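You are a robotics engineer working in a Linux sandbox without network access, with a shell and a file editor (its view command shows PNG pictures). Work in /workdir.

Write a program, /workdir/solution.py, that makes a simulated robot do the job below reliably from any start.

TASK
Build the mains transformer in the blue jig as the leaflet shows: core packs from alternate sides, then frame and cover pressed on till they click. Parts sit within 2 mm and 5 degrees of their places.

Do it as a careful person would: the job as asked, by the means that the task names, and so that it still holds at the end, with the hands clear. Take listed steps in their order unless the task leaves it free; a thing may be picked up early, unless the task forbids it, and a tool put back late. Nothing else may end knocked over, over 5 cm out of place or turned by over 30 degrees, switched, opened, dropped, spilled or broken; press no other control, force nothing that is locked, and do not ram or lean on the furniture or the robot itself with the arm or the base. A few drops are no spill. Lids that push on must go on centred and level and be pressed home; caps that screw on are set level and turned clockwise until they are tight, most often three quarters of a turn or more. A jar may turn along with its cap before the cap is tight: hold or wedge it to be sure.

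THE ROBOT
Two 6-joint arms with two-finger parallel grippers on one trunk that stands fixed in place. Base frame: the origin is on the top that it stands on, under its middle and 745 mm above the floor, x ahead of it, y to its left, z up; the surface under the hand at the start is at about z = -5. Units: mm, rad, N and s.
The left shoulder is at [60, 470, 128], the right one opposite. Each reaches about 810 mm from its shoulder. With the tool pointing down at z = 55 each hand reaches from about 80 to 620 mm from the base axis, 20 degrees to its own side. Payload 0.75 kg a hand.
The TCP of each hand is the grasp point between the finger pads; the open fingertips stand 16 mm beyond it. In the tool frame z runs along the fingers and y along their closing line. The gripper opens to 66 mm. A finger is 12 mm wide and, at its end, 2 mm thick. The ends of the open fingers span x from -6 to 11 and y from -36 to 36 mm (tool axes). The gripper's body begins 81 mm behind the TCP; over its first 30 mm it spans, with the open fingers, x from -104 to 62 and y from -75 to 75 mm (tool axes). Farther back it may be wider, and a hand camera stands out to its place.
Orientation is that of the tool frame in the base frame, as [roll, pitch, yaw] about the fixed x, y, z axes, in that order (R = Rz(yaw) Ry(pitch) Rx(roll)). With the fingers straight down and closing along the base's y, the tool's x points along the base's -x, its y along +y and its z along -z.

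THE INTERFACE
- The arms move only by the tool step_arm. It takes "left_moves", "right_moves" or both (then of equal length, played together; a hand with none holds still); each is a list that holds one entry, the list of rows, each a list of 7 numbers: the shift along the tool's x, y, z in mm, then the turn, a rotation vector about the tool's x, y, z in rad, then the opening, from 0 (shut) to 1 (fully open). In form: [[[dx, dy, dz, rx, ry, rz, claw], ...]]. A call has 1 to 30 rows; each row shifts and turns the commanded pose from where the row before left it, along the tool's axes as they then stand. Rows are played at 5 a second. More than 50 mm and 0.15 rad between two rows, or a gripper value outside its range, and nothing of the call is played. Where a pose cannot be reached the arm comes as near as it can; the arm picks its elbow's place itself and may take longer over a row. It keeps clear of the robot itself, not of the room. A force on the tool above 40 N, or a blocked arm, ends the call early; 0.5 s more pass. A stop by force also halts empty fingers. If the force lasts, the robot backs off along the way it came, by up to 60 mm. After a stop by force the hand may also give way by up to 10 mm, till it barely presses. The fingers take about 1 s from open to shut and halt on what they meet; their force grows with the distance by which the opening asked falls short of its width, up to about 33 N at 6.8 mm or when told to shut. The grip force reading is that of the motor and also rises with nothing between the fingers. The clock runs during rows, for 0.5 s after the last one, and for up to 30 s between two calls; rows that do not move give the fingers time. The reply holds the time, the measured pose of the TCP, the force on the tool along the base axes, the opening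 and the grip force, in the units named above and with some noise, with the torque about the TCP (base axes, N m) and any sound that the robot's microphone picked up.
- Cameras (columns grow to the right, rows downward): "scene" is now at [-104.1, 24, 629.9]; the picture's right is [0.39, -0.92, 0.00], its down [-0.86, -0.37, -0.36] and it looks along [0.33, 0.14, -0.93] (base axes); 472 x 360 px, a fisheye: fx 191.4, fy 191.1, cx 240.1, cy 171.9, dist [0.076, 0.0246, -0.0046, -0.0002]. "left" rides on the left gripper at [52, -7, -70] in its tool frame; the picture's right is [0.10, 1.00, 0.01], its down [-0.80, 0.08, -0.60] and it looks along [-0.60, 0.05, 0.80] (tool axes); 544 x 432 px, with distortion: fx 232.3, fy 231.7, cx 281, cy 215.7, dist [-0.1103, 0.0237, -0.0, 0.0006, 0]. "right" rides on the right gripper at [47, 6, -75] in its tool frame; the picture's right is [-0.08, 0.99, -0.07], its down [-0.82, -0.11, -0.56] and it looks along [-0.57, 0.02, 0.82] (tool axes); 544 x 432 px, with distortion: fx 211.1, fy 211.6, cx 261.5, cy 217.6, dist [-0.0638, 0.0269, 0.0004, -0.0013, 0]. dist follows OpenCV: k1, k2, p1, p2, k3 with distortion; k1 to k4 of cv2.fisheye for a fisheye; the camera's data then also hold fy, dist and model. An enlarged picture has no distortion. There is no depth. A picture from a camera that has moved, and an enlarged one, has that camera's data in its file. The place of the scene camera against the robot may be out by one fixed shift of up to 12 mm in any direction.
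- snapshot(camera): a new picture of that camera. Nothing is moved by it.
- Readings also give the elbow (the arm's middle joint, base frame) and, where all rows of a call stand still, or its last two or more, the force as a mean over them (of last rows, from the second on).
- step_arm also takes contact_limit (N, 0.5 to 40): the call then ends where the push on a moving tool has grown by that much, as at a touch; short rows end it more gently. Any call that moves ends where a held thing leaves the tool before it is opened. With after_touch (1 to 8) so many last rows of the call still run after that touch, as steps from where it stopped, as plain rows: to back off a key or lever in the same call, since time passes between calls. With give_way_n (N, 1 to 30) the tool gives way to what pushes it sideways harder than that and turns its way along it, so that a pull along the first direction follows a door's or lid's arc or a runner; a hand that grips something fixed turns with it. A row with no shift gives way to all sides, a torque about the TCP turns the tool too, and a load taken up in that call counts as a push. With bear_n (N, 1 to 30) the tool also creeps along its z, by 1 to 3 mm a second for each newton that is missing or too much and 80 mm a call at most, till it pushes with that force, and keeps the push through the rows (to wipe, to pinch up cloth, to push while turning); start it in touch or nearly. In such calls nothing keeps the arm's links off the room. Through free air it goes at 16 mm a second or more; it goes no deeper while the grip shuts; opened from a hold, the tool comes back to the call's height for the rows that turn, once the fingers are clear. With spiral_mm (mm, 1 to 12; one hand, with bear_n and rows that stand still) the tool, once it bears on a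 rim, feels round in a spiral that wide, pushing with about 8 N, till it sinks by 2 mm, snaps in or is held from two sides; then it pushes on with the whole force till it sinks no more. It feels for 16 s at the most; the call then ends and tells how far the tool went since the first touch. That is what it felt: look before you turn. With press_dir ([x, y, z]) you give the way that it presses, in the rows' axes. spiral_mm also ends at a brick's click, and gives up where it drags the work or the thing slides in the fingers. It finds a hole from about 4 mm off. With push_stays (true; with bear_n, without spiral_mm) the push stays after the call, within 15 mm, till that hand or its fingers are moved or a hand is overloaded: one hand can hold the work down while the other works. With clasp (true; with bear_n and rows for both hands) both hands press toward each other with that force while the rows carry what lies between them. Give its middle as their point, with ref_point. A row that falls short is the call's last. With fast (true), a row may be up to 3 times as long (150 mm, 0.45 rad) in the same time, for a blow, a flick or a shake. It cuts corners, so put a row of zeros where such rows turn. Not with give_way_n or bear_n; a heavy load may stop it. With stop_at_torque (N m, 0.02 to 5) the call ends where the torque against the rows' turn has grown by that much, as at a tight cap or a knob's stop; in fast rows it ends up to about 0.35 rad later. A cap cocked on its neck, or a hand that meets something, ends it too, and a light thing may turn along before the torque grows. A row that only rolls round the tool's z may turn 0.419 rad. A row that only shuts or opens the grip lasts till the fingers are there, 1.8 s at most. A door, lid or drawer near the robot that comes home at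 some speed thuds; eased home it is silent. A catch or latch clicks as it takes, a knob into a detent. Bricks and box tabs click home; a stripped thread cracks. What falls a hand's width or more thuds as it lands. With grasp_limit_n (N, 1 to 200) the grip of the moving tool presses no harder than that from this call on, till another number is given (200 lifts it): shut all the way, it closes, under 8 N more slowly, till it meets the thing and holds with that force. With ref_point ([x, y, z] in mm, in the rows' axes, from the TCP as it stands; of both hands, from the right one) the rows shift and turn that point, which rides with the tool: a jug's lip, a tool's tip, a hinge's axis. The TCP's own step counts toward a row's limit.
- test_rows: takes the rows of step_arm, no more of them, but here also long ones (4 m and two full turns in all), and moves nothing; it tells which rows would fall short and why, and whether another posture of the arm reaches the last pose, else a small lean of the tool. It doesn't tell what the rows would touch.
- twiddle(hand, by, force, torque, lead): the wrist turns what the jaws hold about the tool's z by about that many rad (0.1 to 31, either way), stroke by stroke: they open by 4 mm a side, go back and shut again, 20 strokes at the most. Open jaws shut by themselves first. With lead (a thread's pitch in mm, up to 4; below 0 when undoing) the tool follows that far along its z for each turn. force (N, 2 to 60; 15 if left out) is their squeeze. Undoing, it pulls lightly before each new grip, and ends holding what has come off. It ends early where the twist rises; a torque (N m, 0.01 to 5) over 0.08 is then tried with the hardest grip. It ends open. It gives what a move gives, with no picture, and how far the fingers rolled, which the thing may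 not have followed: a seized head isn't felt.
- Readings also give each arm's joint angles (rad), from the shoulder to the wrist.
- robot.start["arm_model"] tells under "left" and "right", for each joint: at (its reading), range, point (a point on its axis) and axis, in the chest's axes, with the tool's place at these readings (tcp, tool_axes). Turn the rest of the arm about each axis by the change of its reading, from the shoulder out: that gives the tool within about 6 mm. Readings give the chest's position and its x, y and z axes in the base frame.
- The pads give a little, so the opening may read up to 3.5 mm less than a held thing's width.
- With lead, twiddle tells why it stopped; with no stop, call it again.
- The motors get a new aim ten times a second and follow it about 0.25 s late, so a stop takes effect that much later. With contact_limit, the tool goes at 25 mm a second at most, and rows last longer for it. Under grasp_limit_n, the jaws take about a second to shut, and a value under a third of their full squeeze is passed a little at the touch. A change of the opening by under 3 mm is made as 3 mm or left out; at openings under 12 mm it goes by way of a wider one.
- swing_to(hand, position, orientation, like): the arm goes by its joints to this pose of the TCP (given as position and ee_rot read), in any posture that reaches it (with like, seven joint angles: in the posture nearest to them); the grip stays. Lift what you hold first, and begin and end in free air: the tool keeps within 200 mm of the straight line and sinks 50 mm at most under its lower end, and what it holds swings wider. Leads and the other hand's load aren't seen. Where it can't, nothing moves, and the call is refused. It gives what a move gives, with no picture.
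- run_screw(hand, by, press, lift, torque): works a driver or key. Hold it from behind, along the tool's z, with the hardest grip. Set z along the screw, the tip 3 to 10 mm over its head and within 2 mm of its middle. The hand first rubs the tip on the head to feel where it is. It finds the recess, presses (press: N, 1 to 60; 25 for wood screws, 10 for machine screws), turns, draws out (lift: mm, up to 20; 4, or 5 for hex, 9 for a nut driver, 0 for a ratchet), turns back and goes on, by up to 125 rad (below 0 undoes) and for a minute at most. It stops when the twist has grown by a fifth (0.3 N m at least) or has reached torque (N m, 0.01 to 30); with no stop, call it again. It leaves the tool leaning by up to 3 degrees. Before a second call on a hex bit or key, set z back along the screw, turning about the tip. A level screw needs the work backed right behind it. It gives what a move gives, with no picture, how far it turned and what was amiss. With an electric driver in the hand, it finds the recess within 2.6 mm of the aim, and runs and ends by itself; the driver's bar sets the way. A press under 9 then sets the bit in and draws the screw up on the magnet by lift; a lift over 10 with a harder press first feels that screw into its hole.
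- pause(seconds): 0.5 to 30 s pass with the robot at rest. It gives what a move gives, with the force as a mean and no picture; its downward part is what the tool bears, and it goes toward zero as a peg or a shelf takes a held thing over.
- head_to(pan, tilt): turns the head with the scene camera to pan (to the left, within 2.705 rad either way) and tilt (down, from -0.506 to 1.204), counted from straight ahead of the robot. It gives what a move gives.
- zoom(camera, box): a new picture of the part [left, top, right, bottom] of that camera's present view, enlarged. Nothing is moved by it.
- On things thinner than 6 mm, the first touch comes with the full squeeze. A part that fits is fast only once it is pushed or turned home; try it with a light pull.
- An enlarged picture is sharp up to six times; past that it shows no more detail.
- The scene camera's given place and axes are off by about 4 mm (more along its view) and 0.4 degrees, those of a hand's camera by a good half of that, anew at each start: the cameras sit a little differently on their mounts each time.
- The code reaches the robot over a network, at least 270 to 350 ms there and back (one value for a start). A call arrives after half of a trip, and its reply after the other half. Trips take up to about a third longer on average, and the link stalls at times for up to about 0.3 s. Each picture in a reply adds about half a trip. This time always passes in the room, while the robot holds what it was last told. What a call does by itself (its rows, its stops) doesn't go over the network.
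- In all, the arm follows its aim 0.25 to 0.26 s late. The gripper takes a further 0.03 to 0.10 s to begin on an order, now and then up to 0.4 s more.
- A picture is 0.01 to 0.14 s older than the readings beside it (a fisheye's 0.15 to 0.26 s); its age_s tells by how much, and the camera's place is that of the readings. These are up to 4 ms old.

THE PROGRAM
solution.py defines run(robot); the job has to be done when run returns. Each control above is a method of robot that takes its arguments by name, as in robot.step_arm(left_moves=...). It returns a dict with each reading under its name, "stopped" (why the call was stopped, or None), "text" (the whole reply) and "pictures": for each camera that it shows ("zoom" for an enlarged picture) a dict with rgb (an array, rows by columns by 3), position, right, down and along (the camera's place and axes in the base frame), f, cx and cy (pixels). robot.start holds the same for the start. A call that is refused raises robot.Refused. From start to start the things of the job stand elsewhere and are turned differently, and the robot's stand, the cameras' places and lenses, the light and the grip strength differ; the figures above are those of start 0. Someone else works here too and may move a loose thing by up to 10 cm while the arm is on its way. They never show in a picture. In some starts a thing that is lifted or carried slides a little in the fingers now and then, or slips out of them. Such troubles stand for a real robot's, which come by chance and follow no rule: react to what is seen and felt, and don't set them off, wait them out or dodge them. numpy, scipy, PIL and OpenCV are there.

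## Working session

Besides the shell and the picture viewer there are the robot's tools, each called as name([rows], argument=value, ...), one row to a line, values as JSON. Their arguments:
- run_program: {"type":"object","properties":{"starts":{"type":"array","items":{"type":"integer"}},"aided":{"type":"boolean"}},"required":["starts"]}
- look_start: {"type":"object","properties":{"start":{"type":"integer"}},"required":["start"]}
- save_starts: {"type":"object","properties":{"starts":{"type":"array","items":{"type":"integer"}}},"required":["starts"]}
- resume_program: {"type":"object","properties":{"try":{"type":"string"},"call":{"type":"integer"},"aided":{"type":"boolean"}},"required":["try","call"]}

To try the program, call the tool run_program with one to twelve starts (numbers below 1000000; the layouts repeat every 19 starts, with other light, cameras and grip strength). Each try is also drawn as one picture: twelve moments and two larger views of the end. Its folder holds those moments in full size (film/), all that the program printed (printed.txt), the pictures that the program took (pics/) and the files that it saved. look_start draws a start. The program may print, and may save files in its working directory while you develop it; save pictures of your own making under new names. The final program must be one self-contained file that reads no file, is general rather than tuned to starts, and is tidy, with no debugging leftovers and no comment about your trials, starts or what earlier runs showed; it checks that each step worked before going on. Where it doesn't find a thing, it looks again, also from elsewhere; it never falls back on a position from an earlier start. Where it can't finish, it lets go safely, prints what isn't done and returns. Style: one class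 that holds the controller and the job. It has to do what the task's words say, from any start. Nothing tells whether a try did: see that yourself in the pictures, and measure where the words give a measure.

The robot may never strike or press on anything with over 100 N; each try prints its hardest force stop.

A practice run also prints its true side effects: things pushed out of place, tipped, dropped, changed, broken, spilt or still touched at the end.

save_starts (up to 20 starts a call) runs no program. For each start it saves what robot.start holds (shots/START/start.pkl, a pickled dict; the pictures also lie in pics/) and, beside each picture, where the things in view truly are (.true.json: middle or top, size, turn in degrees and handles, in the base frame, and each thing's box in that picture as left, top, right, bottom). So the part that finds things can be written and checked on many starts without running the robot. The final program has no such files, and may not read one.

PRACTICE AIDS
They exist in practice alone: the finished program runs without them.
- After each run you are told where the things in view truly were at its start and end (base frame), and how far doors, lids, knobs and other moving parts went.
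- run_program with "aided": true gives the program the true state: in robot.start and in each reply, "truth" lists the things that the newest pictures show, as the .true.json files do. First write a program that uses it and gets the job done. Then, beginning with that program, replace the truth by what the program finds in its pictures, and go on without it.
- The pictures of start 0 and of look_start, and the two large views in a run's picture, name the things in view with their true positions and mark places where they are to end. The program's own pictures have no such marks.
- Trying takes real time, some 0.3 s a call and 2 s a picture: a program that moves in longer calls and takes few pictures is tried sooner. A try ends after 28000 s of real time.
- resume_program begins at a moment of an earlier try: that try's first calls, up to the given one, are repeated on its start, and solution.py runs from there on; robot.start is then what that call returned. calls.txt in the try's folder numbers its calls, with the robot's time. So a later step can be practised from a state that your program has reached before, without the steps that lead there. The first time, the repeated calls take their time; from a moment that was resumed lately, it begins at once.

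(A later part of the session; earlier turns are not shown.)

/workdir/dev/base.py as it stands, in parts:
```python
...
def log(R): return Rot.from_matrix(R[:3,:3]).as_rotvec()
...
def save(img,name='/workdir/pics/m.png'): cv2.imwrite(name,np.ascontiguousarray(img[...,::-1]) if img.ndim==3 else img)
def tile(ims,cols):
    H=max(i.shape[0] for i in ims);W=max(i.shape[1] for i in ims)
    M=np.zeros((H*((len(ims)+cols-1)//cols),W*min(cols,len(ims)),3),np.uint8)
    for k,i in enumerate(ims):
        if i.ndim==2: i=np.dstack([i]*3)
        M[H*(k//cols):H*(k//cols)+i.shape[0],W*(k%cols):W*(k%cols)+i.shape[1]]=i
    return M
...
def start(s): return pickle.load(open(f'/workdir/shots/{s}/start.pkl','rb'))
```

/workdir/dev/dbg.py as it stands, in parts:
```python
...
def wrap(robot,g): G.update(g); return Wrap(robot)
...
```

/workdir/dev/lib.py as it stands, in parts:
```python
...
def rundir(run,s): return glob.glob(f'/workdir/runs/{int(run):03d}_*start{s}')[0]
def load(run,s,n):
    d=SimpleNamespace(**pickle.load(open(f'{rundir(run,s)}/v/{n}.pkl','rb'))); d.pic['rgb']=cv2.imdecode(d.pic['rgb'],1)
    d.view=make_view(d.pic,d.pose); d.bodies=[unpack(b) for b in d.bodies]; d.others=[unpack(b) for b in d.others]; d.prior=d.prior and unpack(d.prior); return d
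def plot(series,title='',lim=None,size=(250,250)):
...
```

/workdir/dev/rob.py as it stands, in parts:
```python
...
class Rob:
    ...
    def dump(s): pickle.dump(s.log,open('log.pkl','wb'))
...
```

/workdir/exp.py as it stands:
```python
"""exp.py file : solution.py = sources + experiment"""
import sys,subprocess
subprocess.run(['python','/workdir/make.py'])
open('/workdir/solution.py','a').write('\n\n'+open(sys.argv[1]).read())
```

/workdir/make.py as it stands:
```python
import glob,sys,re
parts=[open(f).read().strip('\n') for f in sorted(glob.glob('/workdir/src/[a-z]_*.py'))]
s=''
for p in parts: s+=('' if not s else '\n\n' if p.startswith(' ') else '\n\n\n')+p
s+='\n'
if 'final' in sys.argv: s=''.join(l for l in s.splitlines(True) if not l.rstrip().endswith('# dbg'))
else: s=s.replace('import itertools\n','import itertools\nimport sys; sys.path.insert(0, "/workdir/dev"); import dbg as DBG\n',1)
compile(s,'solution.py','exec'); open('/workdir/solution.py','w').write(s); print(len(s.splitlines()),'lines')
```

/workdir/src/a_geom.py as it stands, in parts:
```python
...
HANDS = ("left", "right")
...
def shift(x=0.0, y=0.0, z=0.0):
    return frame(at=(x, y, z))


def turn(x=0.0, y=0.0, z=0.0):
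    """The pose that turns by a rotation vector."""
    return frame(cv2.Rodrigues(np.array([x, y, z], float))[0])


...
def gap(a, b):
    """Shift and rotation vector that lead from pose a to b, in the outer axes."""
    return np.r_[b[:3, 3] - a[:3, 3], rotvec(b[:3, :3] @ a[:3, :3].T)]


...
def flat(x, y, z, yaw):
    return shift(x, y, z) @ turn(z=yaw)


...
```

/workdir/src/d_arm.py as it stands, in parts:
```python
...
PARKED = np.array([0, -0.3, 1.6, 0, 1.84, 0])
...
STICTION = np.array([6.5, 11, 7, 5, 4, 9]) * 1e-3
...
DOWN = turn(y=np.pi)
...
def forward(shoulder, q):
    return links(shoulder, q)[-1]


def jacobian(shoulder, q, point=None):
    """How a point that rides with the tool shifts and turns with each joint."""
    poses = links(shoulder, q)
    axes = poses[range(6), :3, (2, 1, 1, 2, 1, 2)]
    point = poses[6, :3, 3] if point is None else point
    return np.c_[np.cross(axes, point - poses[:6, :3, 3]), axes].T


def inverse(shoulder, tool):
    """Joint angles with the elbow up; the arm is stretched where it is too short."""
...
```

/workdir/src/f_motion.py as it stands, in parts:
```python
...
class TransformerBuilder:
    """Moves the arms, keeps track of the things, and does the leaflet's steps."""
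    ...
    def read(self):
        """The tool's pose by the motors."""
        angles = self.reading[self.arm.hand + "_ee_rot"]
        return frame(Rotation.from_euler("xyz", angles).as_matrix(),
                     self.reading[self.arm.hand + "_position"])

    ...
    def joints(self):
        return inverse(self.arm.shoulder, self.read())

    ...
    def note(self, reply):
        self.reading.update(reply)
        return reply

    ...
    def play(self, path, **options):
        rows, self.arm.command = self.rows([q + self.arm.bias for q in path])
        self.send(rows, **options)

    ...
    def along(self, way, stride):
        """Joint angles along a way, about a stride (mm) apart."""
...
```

View /workdir/pics/m.png

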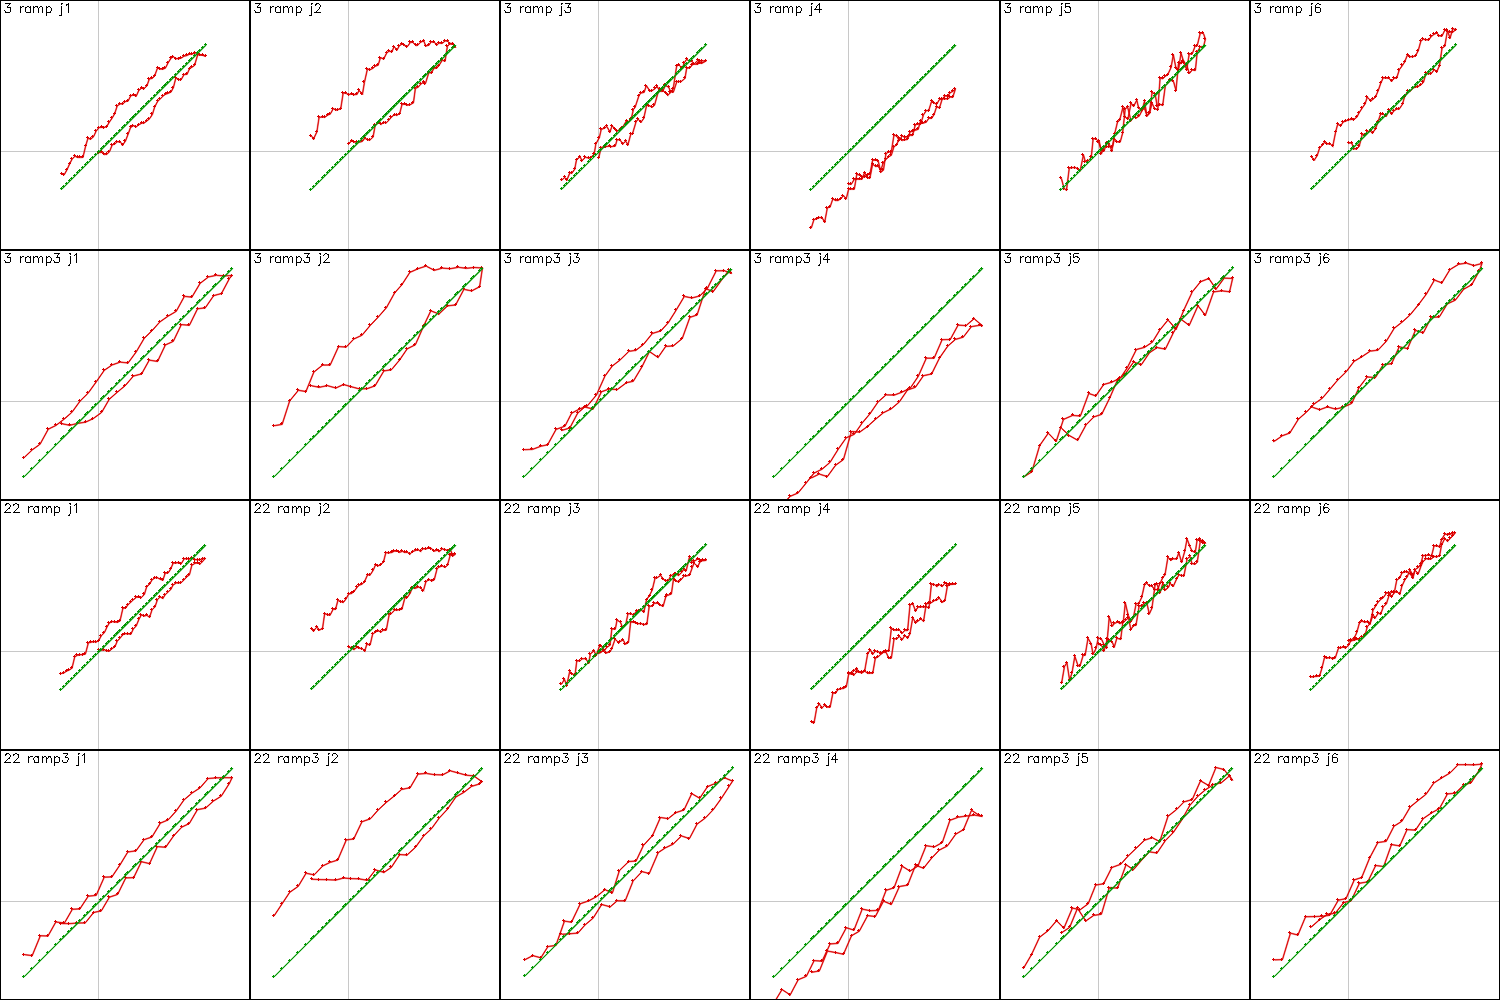

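```bash
cd /workdir && cat > dev/t.py <<'E'
from lib import *
ims=[]
for s in (3,22):
    q0,O=pickle.load(open(rundir(23,s)+'/out.pkl','rb'))
    sh=np.add(start(s)['arm_model']['right']['point'][1],start(s)['chest position'])
    for tag in('ramp','ramp3'):
        c=np.array([o[2]-q0 for o in O if o[0]==tag])*1e3; m=np.array([o[3]-q0 for o in O if o[0]==tag])*1e3
        r=np.array([np.delete(o[4]['right_joint angles'],2) for o in O if o[0]==tag])*1e3
        print((r-m-q0*1e3).mean(0),(r-m).std(0)); r=r-(r-m).mean(0)
        F=[forward(sh,q0+x/1e3) for x in r]; R=[rpose(o[4],'right') for o in O if o[0]==tag]
        print('pose noise',np.std([gap(a,b) for a,b in zip(F,R)],0)*[1,1,1,1e3,1e3,1e3])
        for j in range(6): ims.append(plot([(c[:,j],r[:,j]),(c[:,j],c[:,j])],title=f'{s} {tag} j{j+1}',lim=([-35,-35],[55,55])))
print(O[5][4]['text'])
for o in O[:12]: print(o[4]['right_position'],o[4]['right_ee_rot'],o[4]['right_joint angles'],o[4]['left_position'],o[4]['left_ee_rot'])
for s in range(8): print([start(s)[k] for k in('left_position','left_ee_rot','right_position','right_ee_rot')])
save(tile(ims,6))
E
cd dev && python t.py
```

```text
[-0.13  0.59 -0.66  0.42  0.58 -1.01] [0.92 0.81 0.95 0.9  1.02 1.01]
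pose noise [0.39 0.23 0.33 1.23 0.96 1.16]
[ 0.08  0.88 -0.67  0.39  0.75 -1.1 ] [0.64 0.63 0.82 0.84 0.92 0.83]
pose noise [0.28 0.22 0.26 0.99 0.81 1.  ]
[-0.14  0.61 -0.36  0.21  0.6  -1.18] [0.65 0.84 0.95 0.84 1.03 0.92]
pose noise [0.27 0.21 0.37 1.19 0.88 1.05]
[-0.37  0.52 -0.3   0.21  0.6  -0.98] [0.74 0.81 0.81 0.72 0.83 0.8 ]
pose noise [0.31 0.24 0.35 1.22 0.73 0.98]
time: 22.1
left_position: [316.8, 471.5, 313.9]
left_ee_rot: [-3.117, 0.009, -3.138]
left_force: [0.3, 0.0, 3.0]
left_wrist_torque: [0.04, -0.04, 0.06]
left_opening: 66.1
left_grip_force: 0.1
left_joint angles: [-0.024, -0.305, 0.0, 1.602, 0.024, 1.838, -0.016]
left_elbow: [25.9, 469.0, 432.0]
right_position: [190.5, -41.3, 109.1]
right_ee_rot: [-3.133, -0.004, -2.144]
right_force: [0.9, -0.8, 2.4]
right_wrist_torque: [0.09, -0.02, 0.07]
right_opening: 66.1
right_grip_force: 0.1
right_joint angles: [1.279, 0.356, 0.0, 1.484, -0.007, 1.309, 0.283]
right_elbow: [105.9, -317.1, 389.0]
right joints allow a turn about the tool's z of: [2.618, -3.316]
chest position: [0.1, -0.0, 128.0]
chest axes: [[1.0, 0.0, 0.0], [0.0, 1.0, 0.0], [0.0, 0.0, 1.0]]
head pan, tilt: [-0.271, 1.201]
[191.0, -40.8, 109.3] [-3.133, -0.002, -2.143] [1.278, 0.354, 0.0, 1.484, -0.007, 1.307, 0.281] [316.8, 471.5, 314.0] [-3.117, 0.009, -3.138]
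[191.0, -40.9, 109.3] [-3.133, -0.002, -2.143] [1.278, 0.356, 0.0, 1.484, -0.007, 1.307, 0.281] [316.8, 471.5, 313.9] [-3.117, 0.009, -3.138]
[191.1, -40.7, 109.3] [-3.133, 0.0, -2.143] [1.278, 0.356, 0.0, 1.484, -0.007, 1.306, 0.281] [316.8, 471.5, 313.9] [-3.117, 0.009, -3.138]
[190.9, -41.2, 109.3] [-3.133, -0.004, -2.144] [1.278, 0.356, 0.0, 1.484, -0.007, 1.309, 0.281] [316.8, 471.5, 313.9] [-3.117, 0.009, -3.138]
[190.9, -41.3, 109.3] [-3.133, -0.004, -2.144] [1.278, 0.356, 0.0, 1.484, -0.007, 1.309, 0.281] [316.8, 471.5, 313.9] [-3.117, 0.009, -3.138]
[190.5, -41.3, 109.1] [-3.133, -0.004, -2.144] [1.279, 0.356, 0.0, 1.484, -0.007, 1.309, 0.283] [316.8, 471.5, 313.9] [-3.117, 0.009, -3.138]
[189.9, -41.8, 108.4] [-3.133, -0.005, -2.144] [1.279, 0.356, 0.0, 1.485, -0.007, 1.309, 0.283] [316.8, 471.5, 313.9] [-3.117, 0.009, -3.138]
[189.1, -41.9, 107.7] [-3.131, -0.009, -2.145] [1.281, 0.358, 0.0, 1.487, -0.007, 1.309, 0.284] [316.8, 471.5, 313.9] [-3.117, 0.009, -3.138]
[188.6, -41.8, 107.6] [-3.131, -0.009, -2.145] [1.283, 0.358, 0.0, 1.487, -0.007, 1.309, 0.286] [316.8, 471.5, 313.9] [-3.117, 0.009, -3.138]
[187.6, -43.0, 105.7] [-3.128, -0.019, -2.147] [1.283, 0.361, 0.0, 1.487, -0.007, 1.316, 0.288] [316.8, 471.5, 313.9] [-3.117, 0.009, -3.138]
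[186.5, -42.5, 105.8] [-3.133, -0.021, -2.147] [1.285, 0.361, 0.0, 1.487, -0.002, 1.316, 0.29] [316.8, 471.5, 313.9] [-3.117, 0.009, -3.138]
[186.3, -42.8, 105.4] [-3.133, -0.023, -2.149] [1.285, 0.361, 0.0, 1.487, -0.002, 1.316, 0.29] [316.8, 471.5, 313.9] [-3.117, 0.009, -3.138]
[[301.5, 428.4, 317.8], [3.138, -0.016, 3.14], [286.2, 4.2, 210.3], [-3.119, -0.01, -3.131]]
[[394.7, 471.6, 202.3], [3.141, -0.019, -3.142], [394.2, -468.2, 201.9], [-3.14, -0.021, -3.14]]
[[406.5, 437.3, 237.6], [3.136, -0.021, 3.14], [394.9, -470.8, 231.3], [-3.14, -0.019, -3.138]]
[[286.5, 19.9, 208.7], [3.119, -0.012, 3.134], [378.1, -260.4, 211.6], [-3.129, -0.018, -3.138]]
[[384.9, 413.9, 297.4], [3.136, -0.017, -3.142], [287.5, 3.7, 212.7], [-3.121, -0.012, -3.135]]
[[295.9, 385.5, 272.8], [3.134, -0.018, 3.14], [285.6, 12.8, 206.1], [-3.119, -0.012, -3.133]]
[[360.8, 210.0, 217.5], [3.128, -0.016, 3.138], [276.5, -77.1, 217.0], [-3.124, -0.009, -3.133]]
[[298.5, 294.0, 338.0], [3.129, -0.016, 3.141], [286.9, 8.5, 205.3], [-3.119, -0.012, -3.133]]
```

View /workdir/pics/m.png

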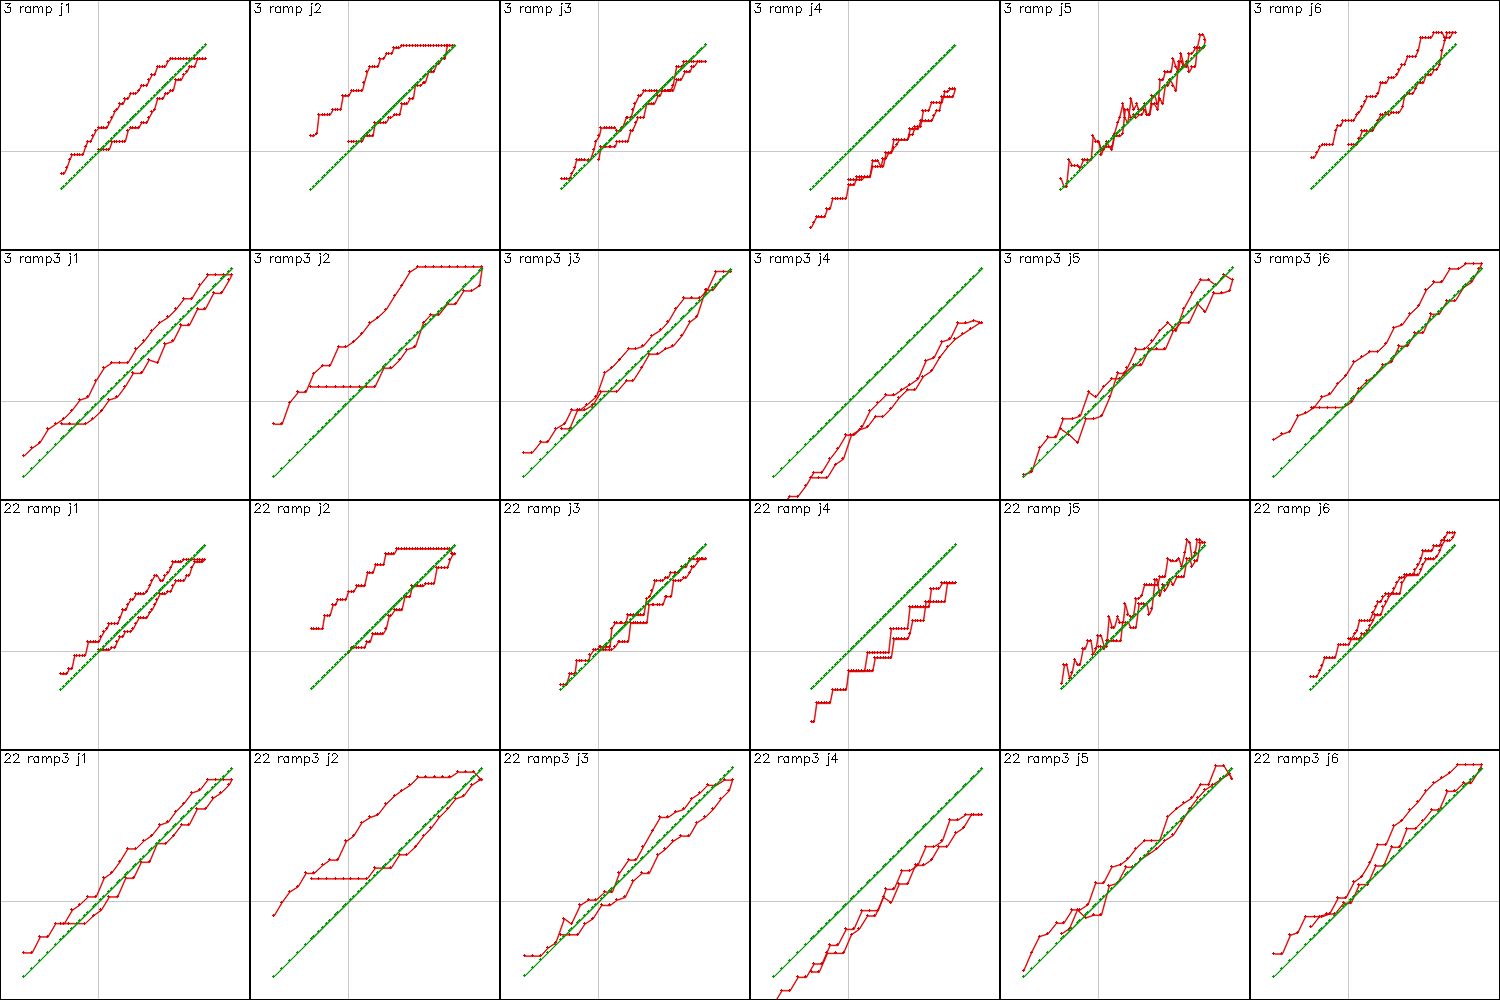

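```bash
cd /workdir && cat > dev/x2.py <<'E'
def run(robot):
    import pickle
    robot=DBG.wrap(robot,globals()); b=TransformerBuilder(robot); out=[]; rng=np.random.default_rng(0)
    for b.arm in b.arms:
        b.arm.bias*=0
        q = b.joints(); b.play(b.along([q, np.r_[q[0], PARKED[1:5], q[5]], PARKED], 27))
        h=b.arm.hand
        b.note(robot.swing_to(hand=h,position=b.reading[h+'_position'],orientation=b.reading[h+'_ee_rot'],like=b.reading[h+'_joint angles']))
        b.arm.command=b.read()
    def go(tag,path):
        b.play(path); out.append((tag,b.arm.hand,inverse(b.arm.shoulder,b.arm.command),b.joints(),dict(b.reading,pictures=0)))
    for b.arm in b.arms:
        sg=np.sign(b.arm.shoulder[1])
        for r,z,a,yaw,p in ((250,110,.2,0,0),(330,100,.4,1,.3),(400,110,.6,2,0),(470,100,.7,1,-.2),(540,110,.6,0,0),(590,100,.5,-1,0),(440,180,.5,-2,0),(200,150,.3,-1,0)):
            q0=inverse(b.arm.shoulder,flat(*b.arm.shoulder[:2],z,-sg*a)@shift(r)@turn(y=p)@turn(z=yaw)@DOWN)
            b.play(b.along([b.joints(),q0],27))
            for s in (1,-1,1,-1): go(s,[q0-s*STICTION*3.5*(1-k/8) for k in (0,*range(9))])
            for s in (1,-1): go(0,[q0+s*STICTION*1.4*(1-.75*k/10)*(-1)**k for k in range(10)]+[q0])
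        b.play(b.along([b.joints(),PARKED],27))
    pickle.dump(out,open('out.pkl','wb'))
E
python exp.py dev/x2.py
```

```text
1492 lines
```

run_program(starts=[3,22,5], aided=true)

```text
start 3: the program crashed; ended at 123 s after 44 calls; force stops 0; side effects: none; picture: runs/024_start3/film.png
truly, at the start (base frame, mm): mains coil middle [218.0, 234.0, 22.0], turned 140.0 degrees; e-shaped core pack middle [504.0, 217.0, 11.0], turned 141.0 degrees; straight core pack middle [38.0, -212.0, 10.0], turned 41.0 degrees; e-shaped core pack middle [438.0, 271.0, 11.0], turned 141.0 degrees; straight core pack middle [93.0, -284.0, 10.0], turned -149.0 degrees; e-shaped core pack middle [453.0, 161.0, 11.0], turned 79.0 degrees; straight core pack middle [81.0, -175.0, 10.0], turned 41.0 degrees; e-shaped core pack middle [382.0, 202.0, 11.0], turned 52.0 degrees; straight core pack middle [137.0, -239.0, 10.0], turned 41.0 degrees; clamp frame middle [321.0, 301.0, 12.0], turned -83.0 degrees; terminal cover middle [493.0, 319.0, 1.0], turned 55.0 degrees; long pack rest middle [444.0, 208.0, 0.0], turned 141.0 degrees; short pack rest middle [88.0, -226.0, 0.0], turned -49.0 degrees
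truly, at the end (base frame, mm): mains coil middle [218.0, 234.0, 22.0], turned 140.0 degrees; e-shaped core pack middle [504.0, 217.0, 11.0], turned 141.0 degrees; straight core pack middle [38.0, -212.0, 10.0], turned 41.0 degrees; e-shaped core pack middle [438.0, 271.0, 11.0], turned 141.0 degrees; straight core pack middle [93.0, -284.0, 10.0], turned -149.0 degrees; e-shaped core pack middle [453.0, 161.0, 11.0], turned 79.0 degrees; straight core pack middle [81.0, -175.0, 10.0], turned 41.0 degrees; e-shaped core pack middle [382.0, 202.0, 11.0], turned 52.0 degrees; straight core pack middle [137.0, -239.0, 10.0], turned 41.0 degrees; clamp frame middle [321.0, 301.0, 12.0], turned -83.0 degrees; terminal cover middle [493.0, 319.0, 1.0], turned 55.0 degrees; long pack rest middle [444.0, 208.0, 0.0], turned 141.0 degrees
Traceback (most recent call last):
  File "solution.py", line 1511, in run
    for s in (1,-1,1,-1): go(s,[q0-s*STICTION*3.5*(1-k/8) for k in (0,*range(9))])
                          ~~^^^^^^^^^^^^^^^^^^^^^^^^^^^^^^^^^^^^^^^^^^^^^^^^^^^^^^
  File "solution.py", line 1505, in go
    b.play(path); out.append((tag,b.arm.hand,inverse(b.arm.shoulder,b.arm.command),b.joints(),dict(b.reading,pictures=0)))
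    ~~~~~~^^^^^^
  File "solution.py", line 864, in play
    self.send(rows, **options)
    ~~~~~~~~~^^^^^^^^^^^^^^^^^
  File "solution.py", line 860, in send
    raise RuntimeError(reply["stopped"] or "a pose was out of reach")
RuntimeError: a pose was out of reach

start 22: the program ran to its end; ended at 340 s after 118 calls; force stops 0; side effects: none; picture: runs/024_start22/film.png
truly, at the start (base frame, mm): mains coil middle [218.0, 234.0, 22.0], turned 140.0 degrees; e-shaped core pack middle [504.0, 217.0, 11.0], turned 141.0 degrees; straight core pack middle [38.0, -212.0, 10.0], turned 41.0 degrees; e-shaped core pack middle [438.0, 271.0, 11.0], turned 141.0 degrees; straight core pack middle [93.0, -284.0, 10.0], turned -149.0 degrees; e-shaped core pack middle [453.0, 161.0, 11.0], turned 79.0 degrees; straight core pack middle [81.0, -175.0, 10.0], turned 41.0 degrees; e-shaped core pack middle [382.0, 202.0, 11.0], turned 52.0 degrees; straight core pack middle [137.0, -239.0, 10.0], turned 41.0 degrees; clamp frame middle [321.0, 301.0, 12.0], turned -83.0 degrees; terminal cover middle [493.0, 319.0, 1.0], turned 55.0 degrees; long pack rest middle [444.0, 208.0, 0.0], turned 141.0 degrees; short pack rest middle [88.0, -226.0, 0.0], turned -49.0 degrees
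truly, at the end (base frame, mm): mains coil middle [218.0, 234.0, 22.0], turned 140.0 degrees; e-shaped core pack middle [504.0, 217.0, 11.0], turned 141.0 degrees; straight core pack middle [38.0, -212.0, 10.0], turned 41.0 degrees; e-shaped core pack middle [438.0, 271.0, 11.0], turned 141.0 degrees; straight core pack middle [93.0, -284.0, 10.0], turned -149.0 degrees; e-shaped core pack middle [453.0, 161.0, 11.0], turned 79.0 degrees; straight core pack middle [81.0, -175.0, 10.0], turned 41.0 degrees; e-shaped core pack middle [382.0, 202.0, 11.0], turned 52.0 degrees; straight core pack middle [137.0, -239.0, 10.0], turned 41.0 degrees; clamp frame middle [321.0, 301.0, 12.0], turned -83.0 degrees; terminal cover middle [493.0, 319.0, 1.0], turned 55.0 degrees; long pack rest middle [444.0, 208.0, 0.0], turned 141.0 degrees

start 5: the program ran to its end; ended at 339 s after 119 calls; force stops 0; side effects: none; picture: runs/024_start5/film.png
truly, at the start (base frame, mm): mains coil middle [448.0, 331.0, 19.0], turned 3.0 degrees; e-shaped core pack middle [72.0, -297.0, 9.0], turned -71.0 degrees; straight core pack middle [248.0, 176.0, 9.0], turned 175.0 degrees; e-shaped core pack middle [151.0, -282.0, 9.0], turned 109.0 degrees; straight core pack middle [246.0, 254.0, 9.0], turned -105.0 degrees; e-shaped core pack middle [43.0, -235.0, 9.0], turned 22.0 degrees; straight core pack middle [192.0, 181.0, 9.0], turned 82.0 degrees; e-shaped core pack middle [126.0, -202.0, 9.0], turned 22.0 degrees; straight core pack middle [199.0, 265.0, 9.0], turned 175.0 degrees; clamp frame middle [221.0, -79.0, 9.0], turned -140.0 degrees; terminal cover middle [116.0, 130.0, -1.0], turned -104.0 degrees; short pack rest middle [223.0, 220.0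, -2.0], turned 85.0 degrees; long pack rest middle [100.0, -262.0, -2.0], turned 22.0 degrees
truly, at the end (base frame, mm): mains coil middle [448.0, 331.0, 19.0], turned 3.0 degrees; e-shaped core pack middle [72.0, -297.0, 9.0], turned -71.0 degrees; straight core pack middle [248.0, 176.0, 9.0], turned 175.0 degrees; e-shaped core pack middle [151.0, -282.0, 9.0], turned 109.0 degrees; straight core pack middle [246.0, 254.0, 9.0], turned -105.0 degrees; e-shaped core pack middle [43.0, -235.0, 9.0], turned 22.0 degrees; straight core pack middle [192.0, 181.0, 9.0], turned 82.0 degrees; e-shaped core pack middle [126.0, -202.0, 9.0], turned 22.0 degrees; straight core pack middle [199.0, 265.0, 9.0], turned 175.0 degrees; clamp frame middle [221.0, -79.0, 9.0], turned -140.0 degrees; terminal cover middle [116.0, 130.0, -1.0], turned -104.0 degrees; short pack rest middle [223.0, 220.0, -2.0], turned 85.0 degrees; long pack rest middle [100.0, -262.0, -2.0], turned 22.0 degrees
```

```bash
cd /workdir && cut -c1-400 runs/024_start3/log.txt | tail; cat > dev/t.py <<'E'
from lib import *
np.set_printoptions(precision=0)
for s in (22,5):
    O=pickle.load(open(rundir(24,s)+'/out.pkl','rb'))
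    for k in range(0,len(O),6):
        o=O[k:k+6]; d=np.array([x[3]-x[2] for x in o])*1e3; q=o[0][2]; J=jacobian(np.zeros(3),q)
        up,dn=d[[0,2]].mean(0),d[[1,3]].mean(0)
        f=lambda v:' '.join(f'{x:4.0f}' for x in v)
        print(s,o[0][1][0],f(-J[2,1:5]),'| mid',f((up+dn)/2),'| shake',f(d[4:].mean(0)),'| fric',f((dn-up)/2),'| F',np.mean([x[4][x[1]+'_force'] for x in o],0))
E
cd dev && python t.py
```

```text
[44] TXT step_arm ['left hand out of reach, approached as far as the arm can: row 1 (row 1: the arm is stretched; short by 21.0 mm and 0.052 rad)']
22 l  250  274    0    0 | mid    2    6    7    1    3    1 | shake    2    6   11   -1    2   -2 | fric    4    6    8    3    0    4 | F [-0. -1. -1.]
22 l  330  216   -0  -59 | mid    1   12    9    2   -1   -1 | shake    3   15    9    3   -3   -4 | fric    6   12    6    1    4    4 | F [ 1. -0. -1.]
22 l  400  283   -0    0 | mid   -0   13   10    3    0   -2 | shake    1   18    9    4    1   -4 | fric    5   12    7    2    2    6 | F [ 1. -0. -1.]
22 l  470  322    0   40 | mid   -0   15   12    4   -1   -3 | shake    2   19   11    6    5   -6 | fric    6   12    7    1    1    6 | F [ 0.  0. -1.]
22 l  540  300    0   -0 | mid    1   25    8    3    5   -2 | shake    2   24   15    2    0   -0 | fric    6   15    0    1    4    3 | F [-2.  1. -2.]
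22 l  582  288   -0    0 | mid    0    0   51    4  -19   -0 | shake    2  -30  101    3  -46    1 | fric    6   22  -27    1   15    3 | F [-2.  1. -0.]
22 l  440  299   -0    0 | mid   -1   16    9    4    1   -2 | shake    2   20   14    2   -1    1 | fric    6   13    6    1    3    3 | F [ 1. -1. -1.]
22 l  200  292    0    0 | mid   -3    2    8    5    2   -5 | shake   -1    2   13    2   -0   -4 | fric    5    5   10    1    1    3 | F [ 0.  0. -1.]
22 r  250  274    0   -0 | mid    0    5    8   -5    1    3 | shake    0    4   11   -5    3   -0 | fric    5    8    5    1    4    3 | F [-1. -0. -1.]
22 r  330  216   -0  -59 | mid    0   13    6   -5   -0    4 | shake    1   15    8   -6   -1    3 | fric    5   12    6    2    3    4 | F [ 0. -0. -1.]
22 r  400  283   -0    0 | mid   -1   14    7   -7   -0    3 | shake    1   19    9   -7    2    5 | fric    7   13    5    0    4    7 | F [ 0.  0. -1.]
22 r  470  322   -0   40 | mid   -1   17    7   -6    1    0 | shake    1   21    7   -7    3    5 | fric    6   12    7    2    1    5 | F [ 1.  1. -1.]
22 r  540  300    0    0 | mid   -1   23    7   -5    3    2 | shake    1   31    5   -6    2    3 | fric    5   14    4    2   -0    6 | F [ 2.  1. -1.]
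22 r  582  288    0    0 | mid   -1    2   59   -5  -25    0 | shake    2   20   21   -4   -8    1 | fric    6   32  -43    2   25    4 | F [ 1.  1. -1.]
22 r  440  299    0    0 | mid    0   16    7   -6   -0    2 | shake    2   22    4   -4    4    2 | fric    6   13    7    1    1    6 | F [ 1.  1. -1.]
22 r  200  292    0    0 | mid    2    3    8   -4   -2    6 | shake    2    3   13   -4   -2    4 | fric    2    5    8    1    2    3 | F [ 0.  0. -1.]
5 l  250  274   -0    0 | mid   -3    8    8    4    0   -5 | shake   -1    7   10    1   -1   -2 | fric    7    7    7    0    1    4 | F [-1. -0. -1.]
5 l  330  216   -0  -59 | mid    0   15    5    2    1   -1 | shake    3   15    7   -0   -4   -2 | fric    3   11    8    3    2    3 | F [ 1. -0. -1.]
5 l  400  283   -0    0 | mid    0   14    7    2    0   -2 | shake    2   17    6    1    3   -0 | fric    5   12    7    2    2    9 | F [ 0. -1. -1.]
5 l  470  322    0   40 | mid    1   17    7    2    0   -0 | shake    2   19   11    3    2   -1 | fric    6   11    8    2    0    6 | F [ 1. -0. -1.]
5 l  540  300    0   -0 | mid    0   26    3    3    5    2 | shake    1   29    6    3    0    2 | fric    6   15    4    0   -0    6 | F [ 0.  0. -2.]
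5 l  582  289    0   -0 | mid   -1   21   21    5   -6   -2 | shake    3   27   -9    1    9    1 | fric    6   16  -23    1   15    5 | F [ 2. -1. -1.]
5 l  440  299    0   -0 | mid    0   17    4    1    2    0 | shake    1   20    9    4   -4    1 | fric    7   13    7    2    2    8 | F [ 1. -1. -0.]
5 l  200  292   -0   -0 | mid   -3    4    9    3   -2   -5 | shake   -3    3   11    2   -1   -5 | fric    7    7    8   -1    2    9 | F [-0. -0. -1.]
5 r  250  274   -0   -0 | mid   -1    4   11    1   -1    1 | shake   -1    4   16   -0   -1   -0 | fric    3    7    8    2    2    1 | F [-1. -0. -1.]
5 r  330  216    0  -59 | mid    0   13    9   -2   -3   -1 | shake   -1   14    9   -3   -4    2 | fric    5   10    6    1    4    5 | F [ 1.  0. -0.]
5 r  400  283    0   -0 | mid    0   13   11   -4   -3    3 | shake    1   17   12   -4   -1    6 | fric    6   11    7    1    2    6 | F [-0. -0. -1.]
5 r  470  322   -0   40 | mid   -0   16    9   -5    0    3 | shake    1   21   11   -7    1    4 | fric    5   11    6    1    1    5 | F [ 0.  0. -1.]
5 r  540  300   -0   -0 | mid   -1   19    7   -2   -2   -2 | shake    1   24    5   -4    4   -0 | fric    4   12    5    3   -2    2 | F [3. 2. 0.]
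5 r  582  288    0    0 | mid   -0   14   28   -1  -10    0 | shake    1    5   34   -3  -12   -2 | fric    6   36  -47   -1   23    5 | F [-2. -1. -1.]
5 r  440  299    0   -0 | mid    1   16    8   -4    0    4 | shake    2   18   11   -4    1    4 | fric    6   12    5    2    4    8 | F [1. 1. 0.]
5 r  200  292    0   -0 | mid   -0    1   11   -2   -3    1 | shake   -0    2   13   -2   -2    2 | fric    2    4    9    2   -0    2 | F [-0. -0. -0.]
```

```bash
cd /workdir && cat > dev/t.py <<'E'
from lib import *
np.set_printoptions(precision=1)
ims=[]
for s in (22,5):
    O=pickle.load(open(rundir(24,s)+'/out.pkl','rb'))
    for h in HANDS:
        o=[x for x in O if x[1]==h and x[2][2]>.55]
        d=np.array([x[3]-x[2] for x in o]); 
        tau=np.array([jacobian(np.zeros(3),x[3]).T@np.r_[x[4][h+'_force'],np.array(x[4][h+'_wrist_torque'])*1e3] for x in o])/1e3
        print(s,h,[(round(tau[:,j].std()/d[:,j].std()),round(np.corrcoef(d[:,j],tau[:,j])[0,1],2)) for j in range(6)])
        for j in range(6): 
            k=np.argsort(d[:,j]); ims.append(plot([(d[k,j],tau[k,j])],title=f'{s} {h} j{j+1}'))
save(tile(ims,6))
for s in (3,5):
    print(''.join(l[:200] for l in open(rundir(21,s)+'/log.txt').readlines()[-7:]))
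    l=open(rundir(21,s)+'/moves.txt').readlines()[-1].split(); A=np.array(l[4:],float); q,q0,r,b,e=[A[6*k:6*k+6] for k in range(5)]; F=A[30:]
    print(l[:3],(r-q-b)*1e3,F,jacobian(np.zeros(3),r)[:3].T@F)
E
cd dev && python t.py
```

```text
22 left [(47, np.float64(0.62)), (90, np.float64(0.82)), (183, np.float64(0.71)), (94, np.float64(0.64)), (155, np.float64(0.41)), (15, np.float64(0.66))]
22 right [(68, np.float64(0.65)), (73, np.float64(0.71)), (179, np.float64(0.66)), (126, np.float64(0.55)), (202, np.float64(0.06)), (17, np.float64(0.78))]
5 left [(44, np.float64(0.52)), (86, np.float64(0.83)), (150, np.float64(0.69)), (86, np.float64(0.39)), (150, np.float64(0.44)), (14, np.float64(0.82))]
5 right [(38, np.float64(0.27)), (81, np.float64(0.67)), (169, np.float64(0.58)), (62, np.float64(0.34)), (169, np.float64(0.26)), (16, np.float64(0.71))]
[467] entry [-0.21 -1.03 -1.01 -0.21 -0.02 -0.03]
[468] entry [ 0.4   0.68 -0.57  0.31 -0.14 -0.07]
[469] entry [ 0.3  -0.12 -0.58  0.08 -0.14 -0.13]
[470] down [-5.24 -6.32 24.09 -1.96  1.74  0.09] [-2.6, 5.7, 14.9]
[471] pushed 1.500 [-5.19 -6.89 19.82 -2.07  1.58  0.07] [-0.4, 0.5, 19.2]
[472] pushed 5 [-5.33 -6.65 16.16 -1.66  1.35 -0.04] [-1.5, 4.1, 24.9]
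[473] TXT step_arm ['stopped in row 3 (left hand): the force on the tool passed its limit at 41 N (the readings are from after the stop); the commanded pose is now the measured one']

['470', 'glide', 'left'] [ -0.  -33.1 -20.1   5.7  13.6  -2.2] [-2.6  5.7 14.9] [ -470.3 -6845.4 -2651.7  -237.9  1085.3     0. ]
[462] entry [-2.05 -0.91 -2.37 -0.21  0.44  0.05]
[463] entry [ 1.7   1.14  1.58  0.22 -0.18  0.05]
[465] down [ 6.16  3.22 26.56  1.4  -2.31 -0.14] [-0.3, -5.6, 17.8]
[466] pushed 1.500 [ 7.09  4.47 22.26  1.4  -2.25  0.03] [-1.5, -2.4, 18.1]
[467] pushed 5 [ 6.46  4.67 15.69  1.32 -1.62  0.15] [-1.3, -2.5, 24.3]
[468] pushed 10 [ 4.45  3.71  7.05  0.87 -0.67 -0.13] [-0.1, -0.3, 35.4]
[469] TXT step_arm ['stopped in row 2 (right hand): the force on the tool passed its limit at 50 N (the readings are from after the stop); the commanded pose is now the measured one']

['465', 'glide', 'right'] [  2.7 -38.6 -10.7  -4.   12.8   5.1] [-0.3 -5.6 17.8] [ -284.7 -8409.2 -3766.4  -132.2   884.3     0. ]
```

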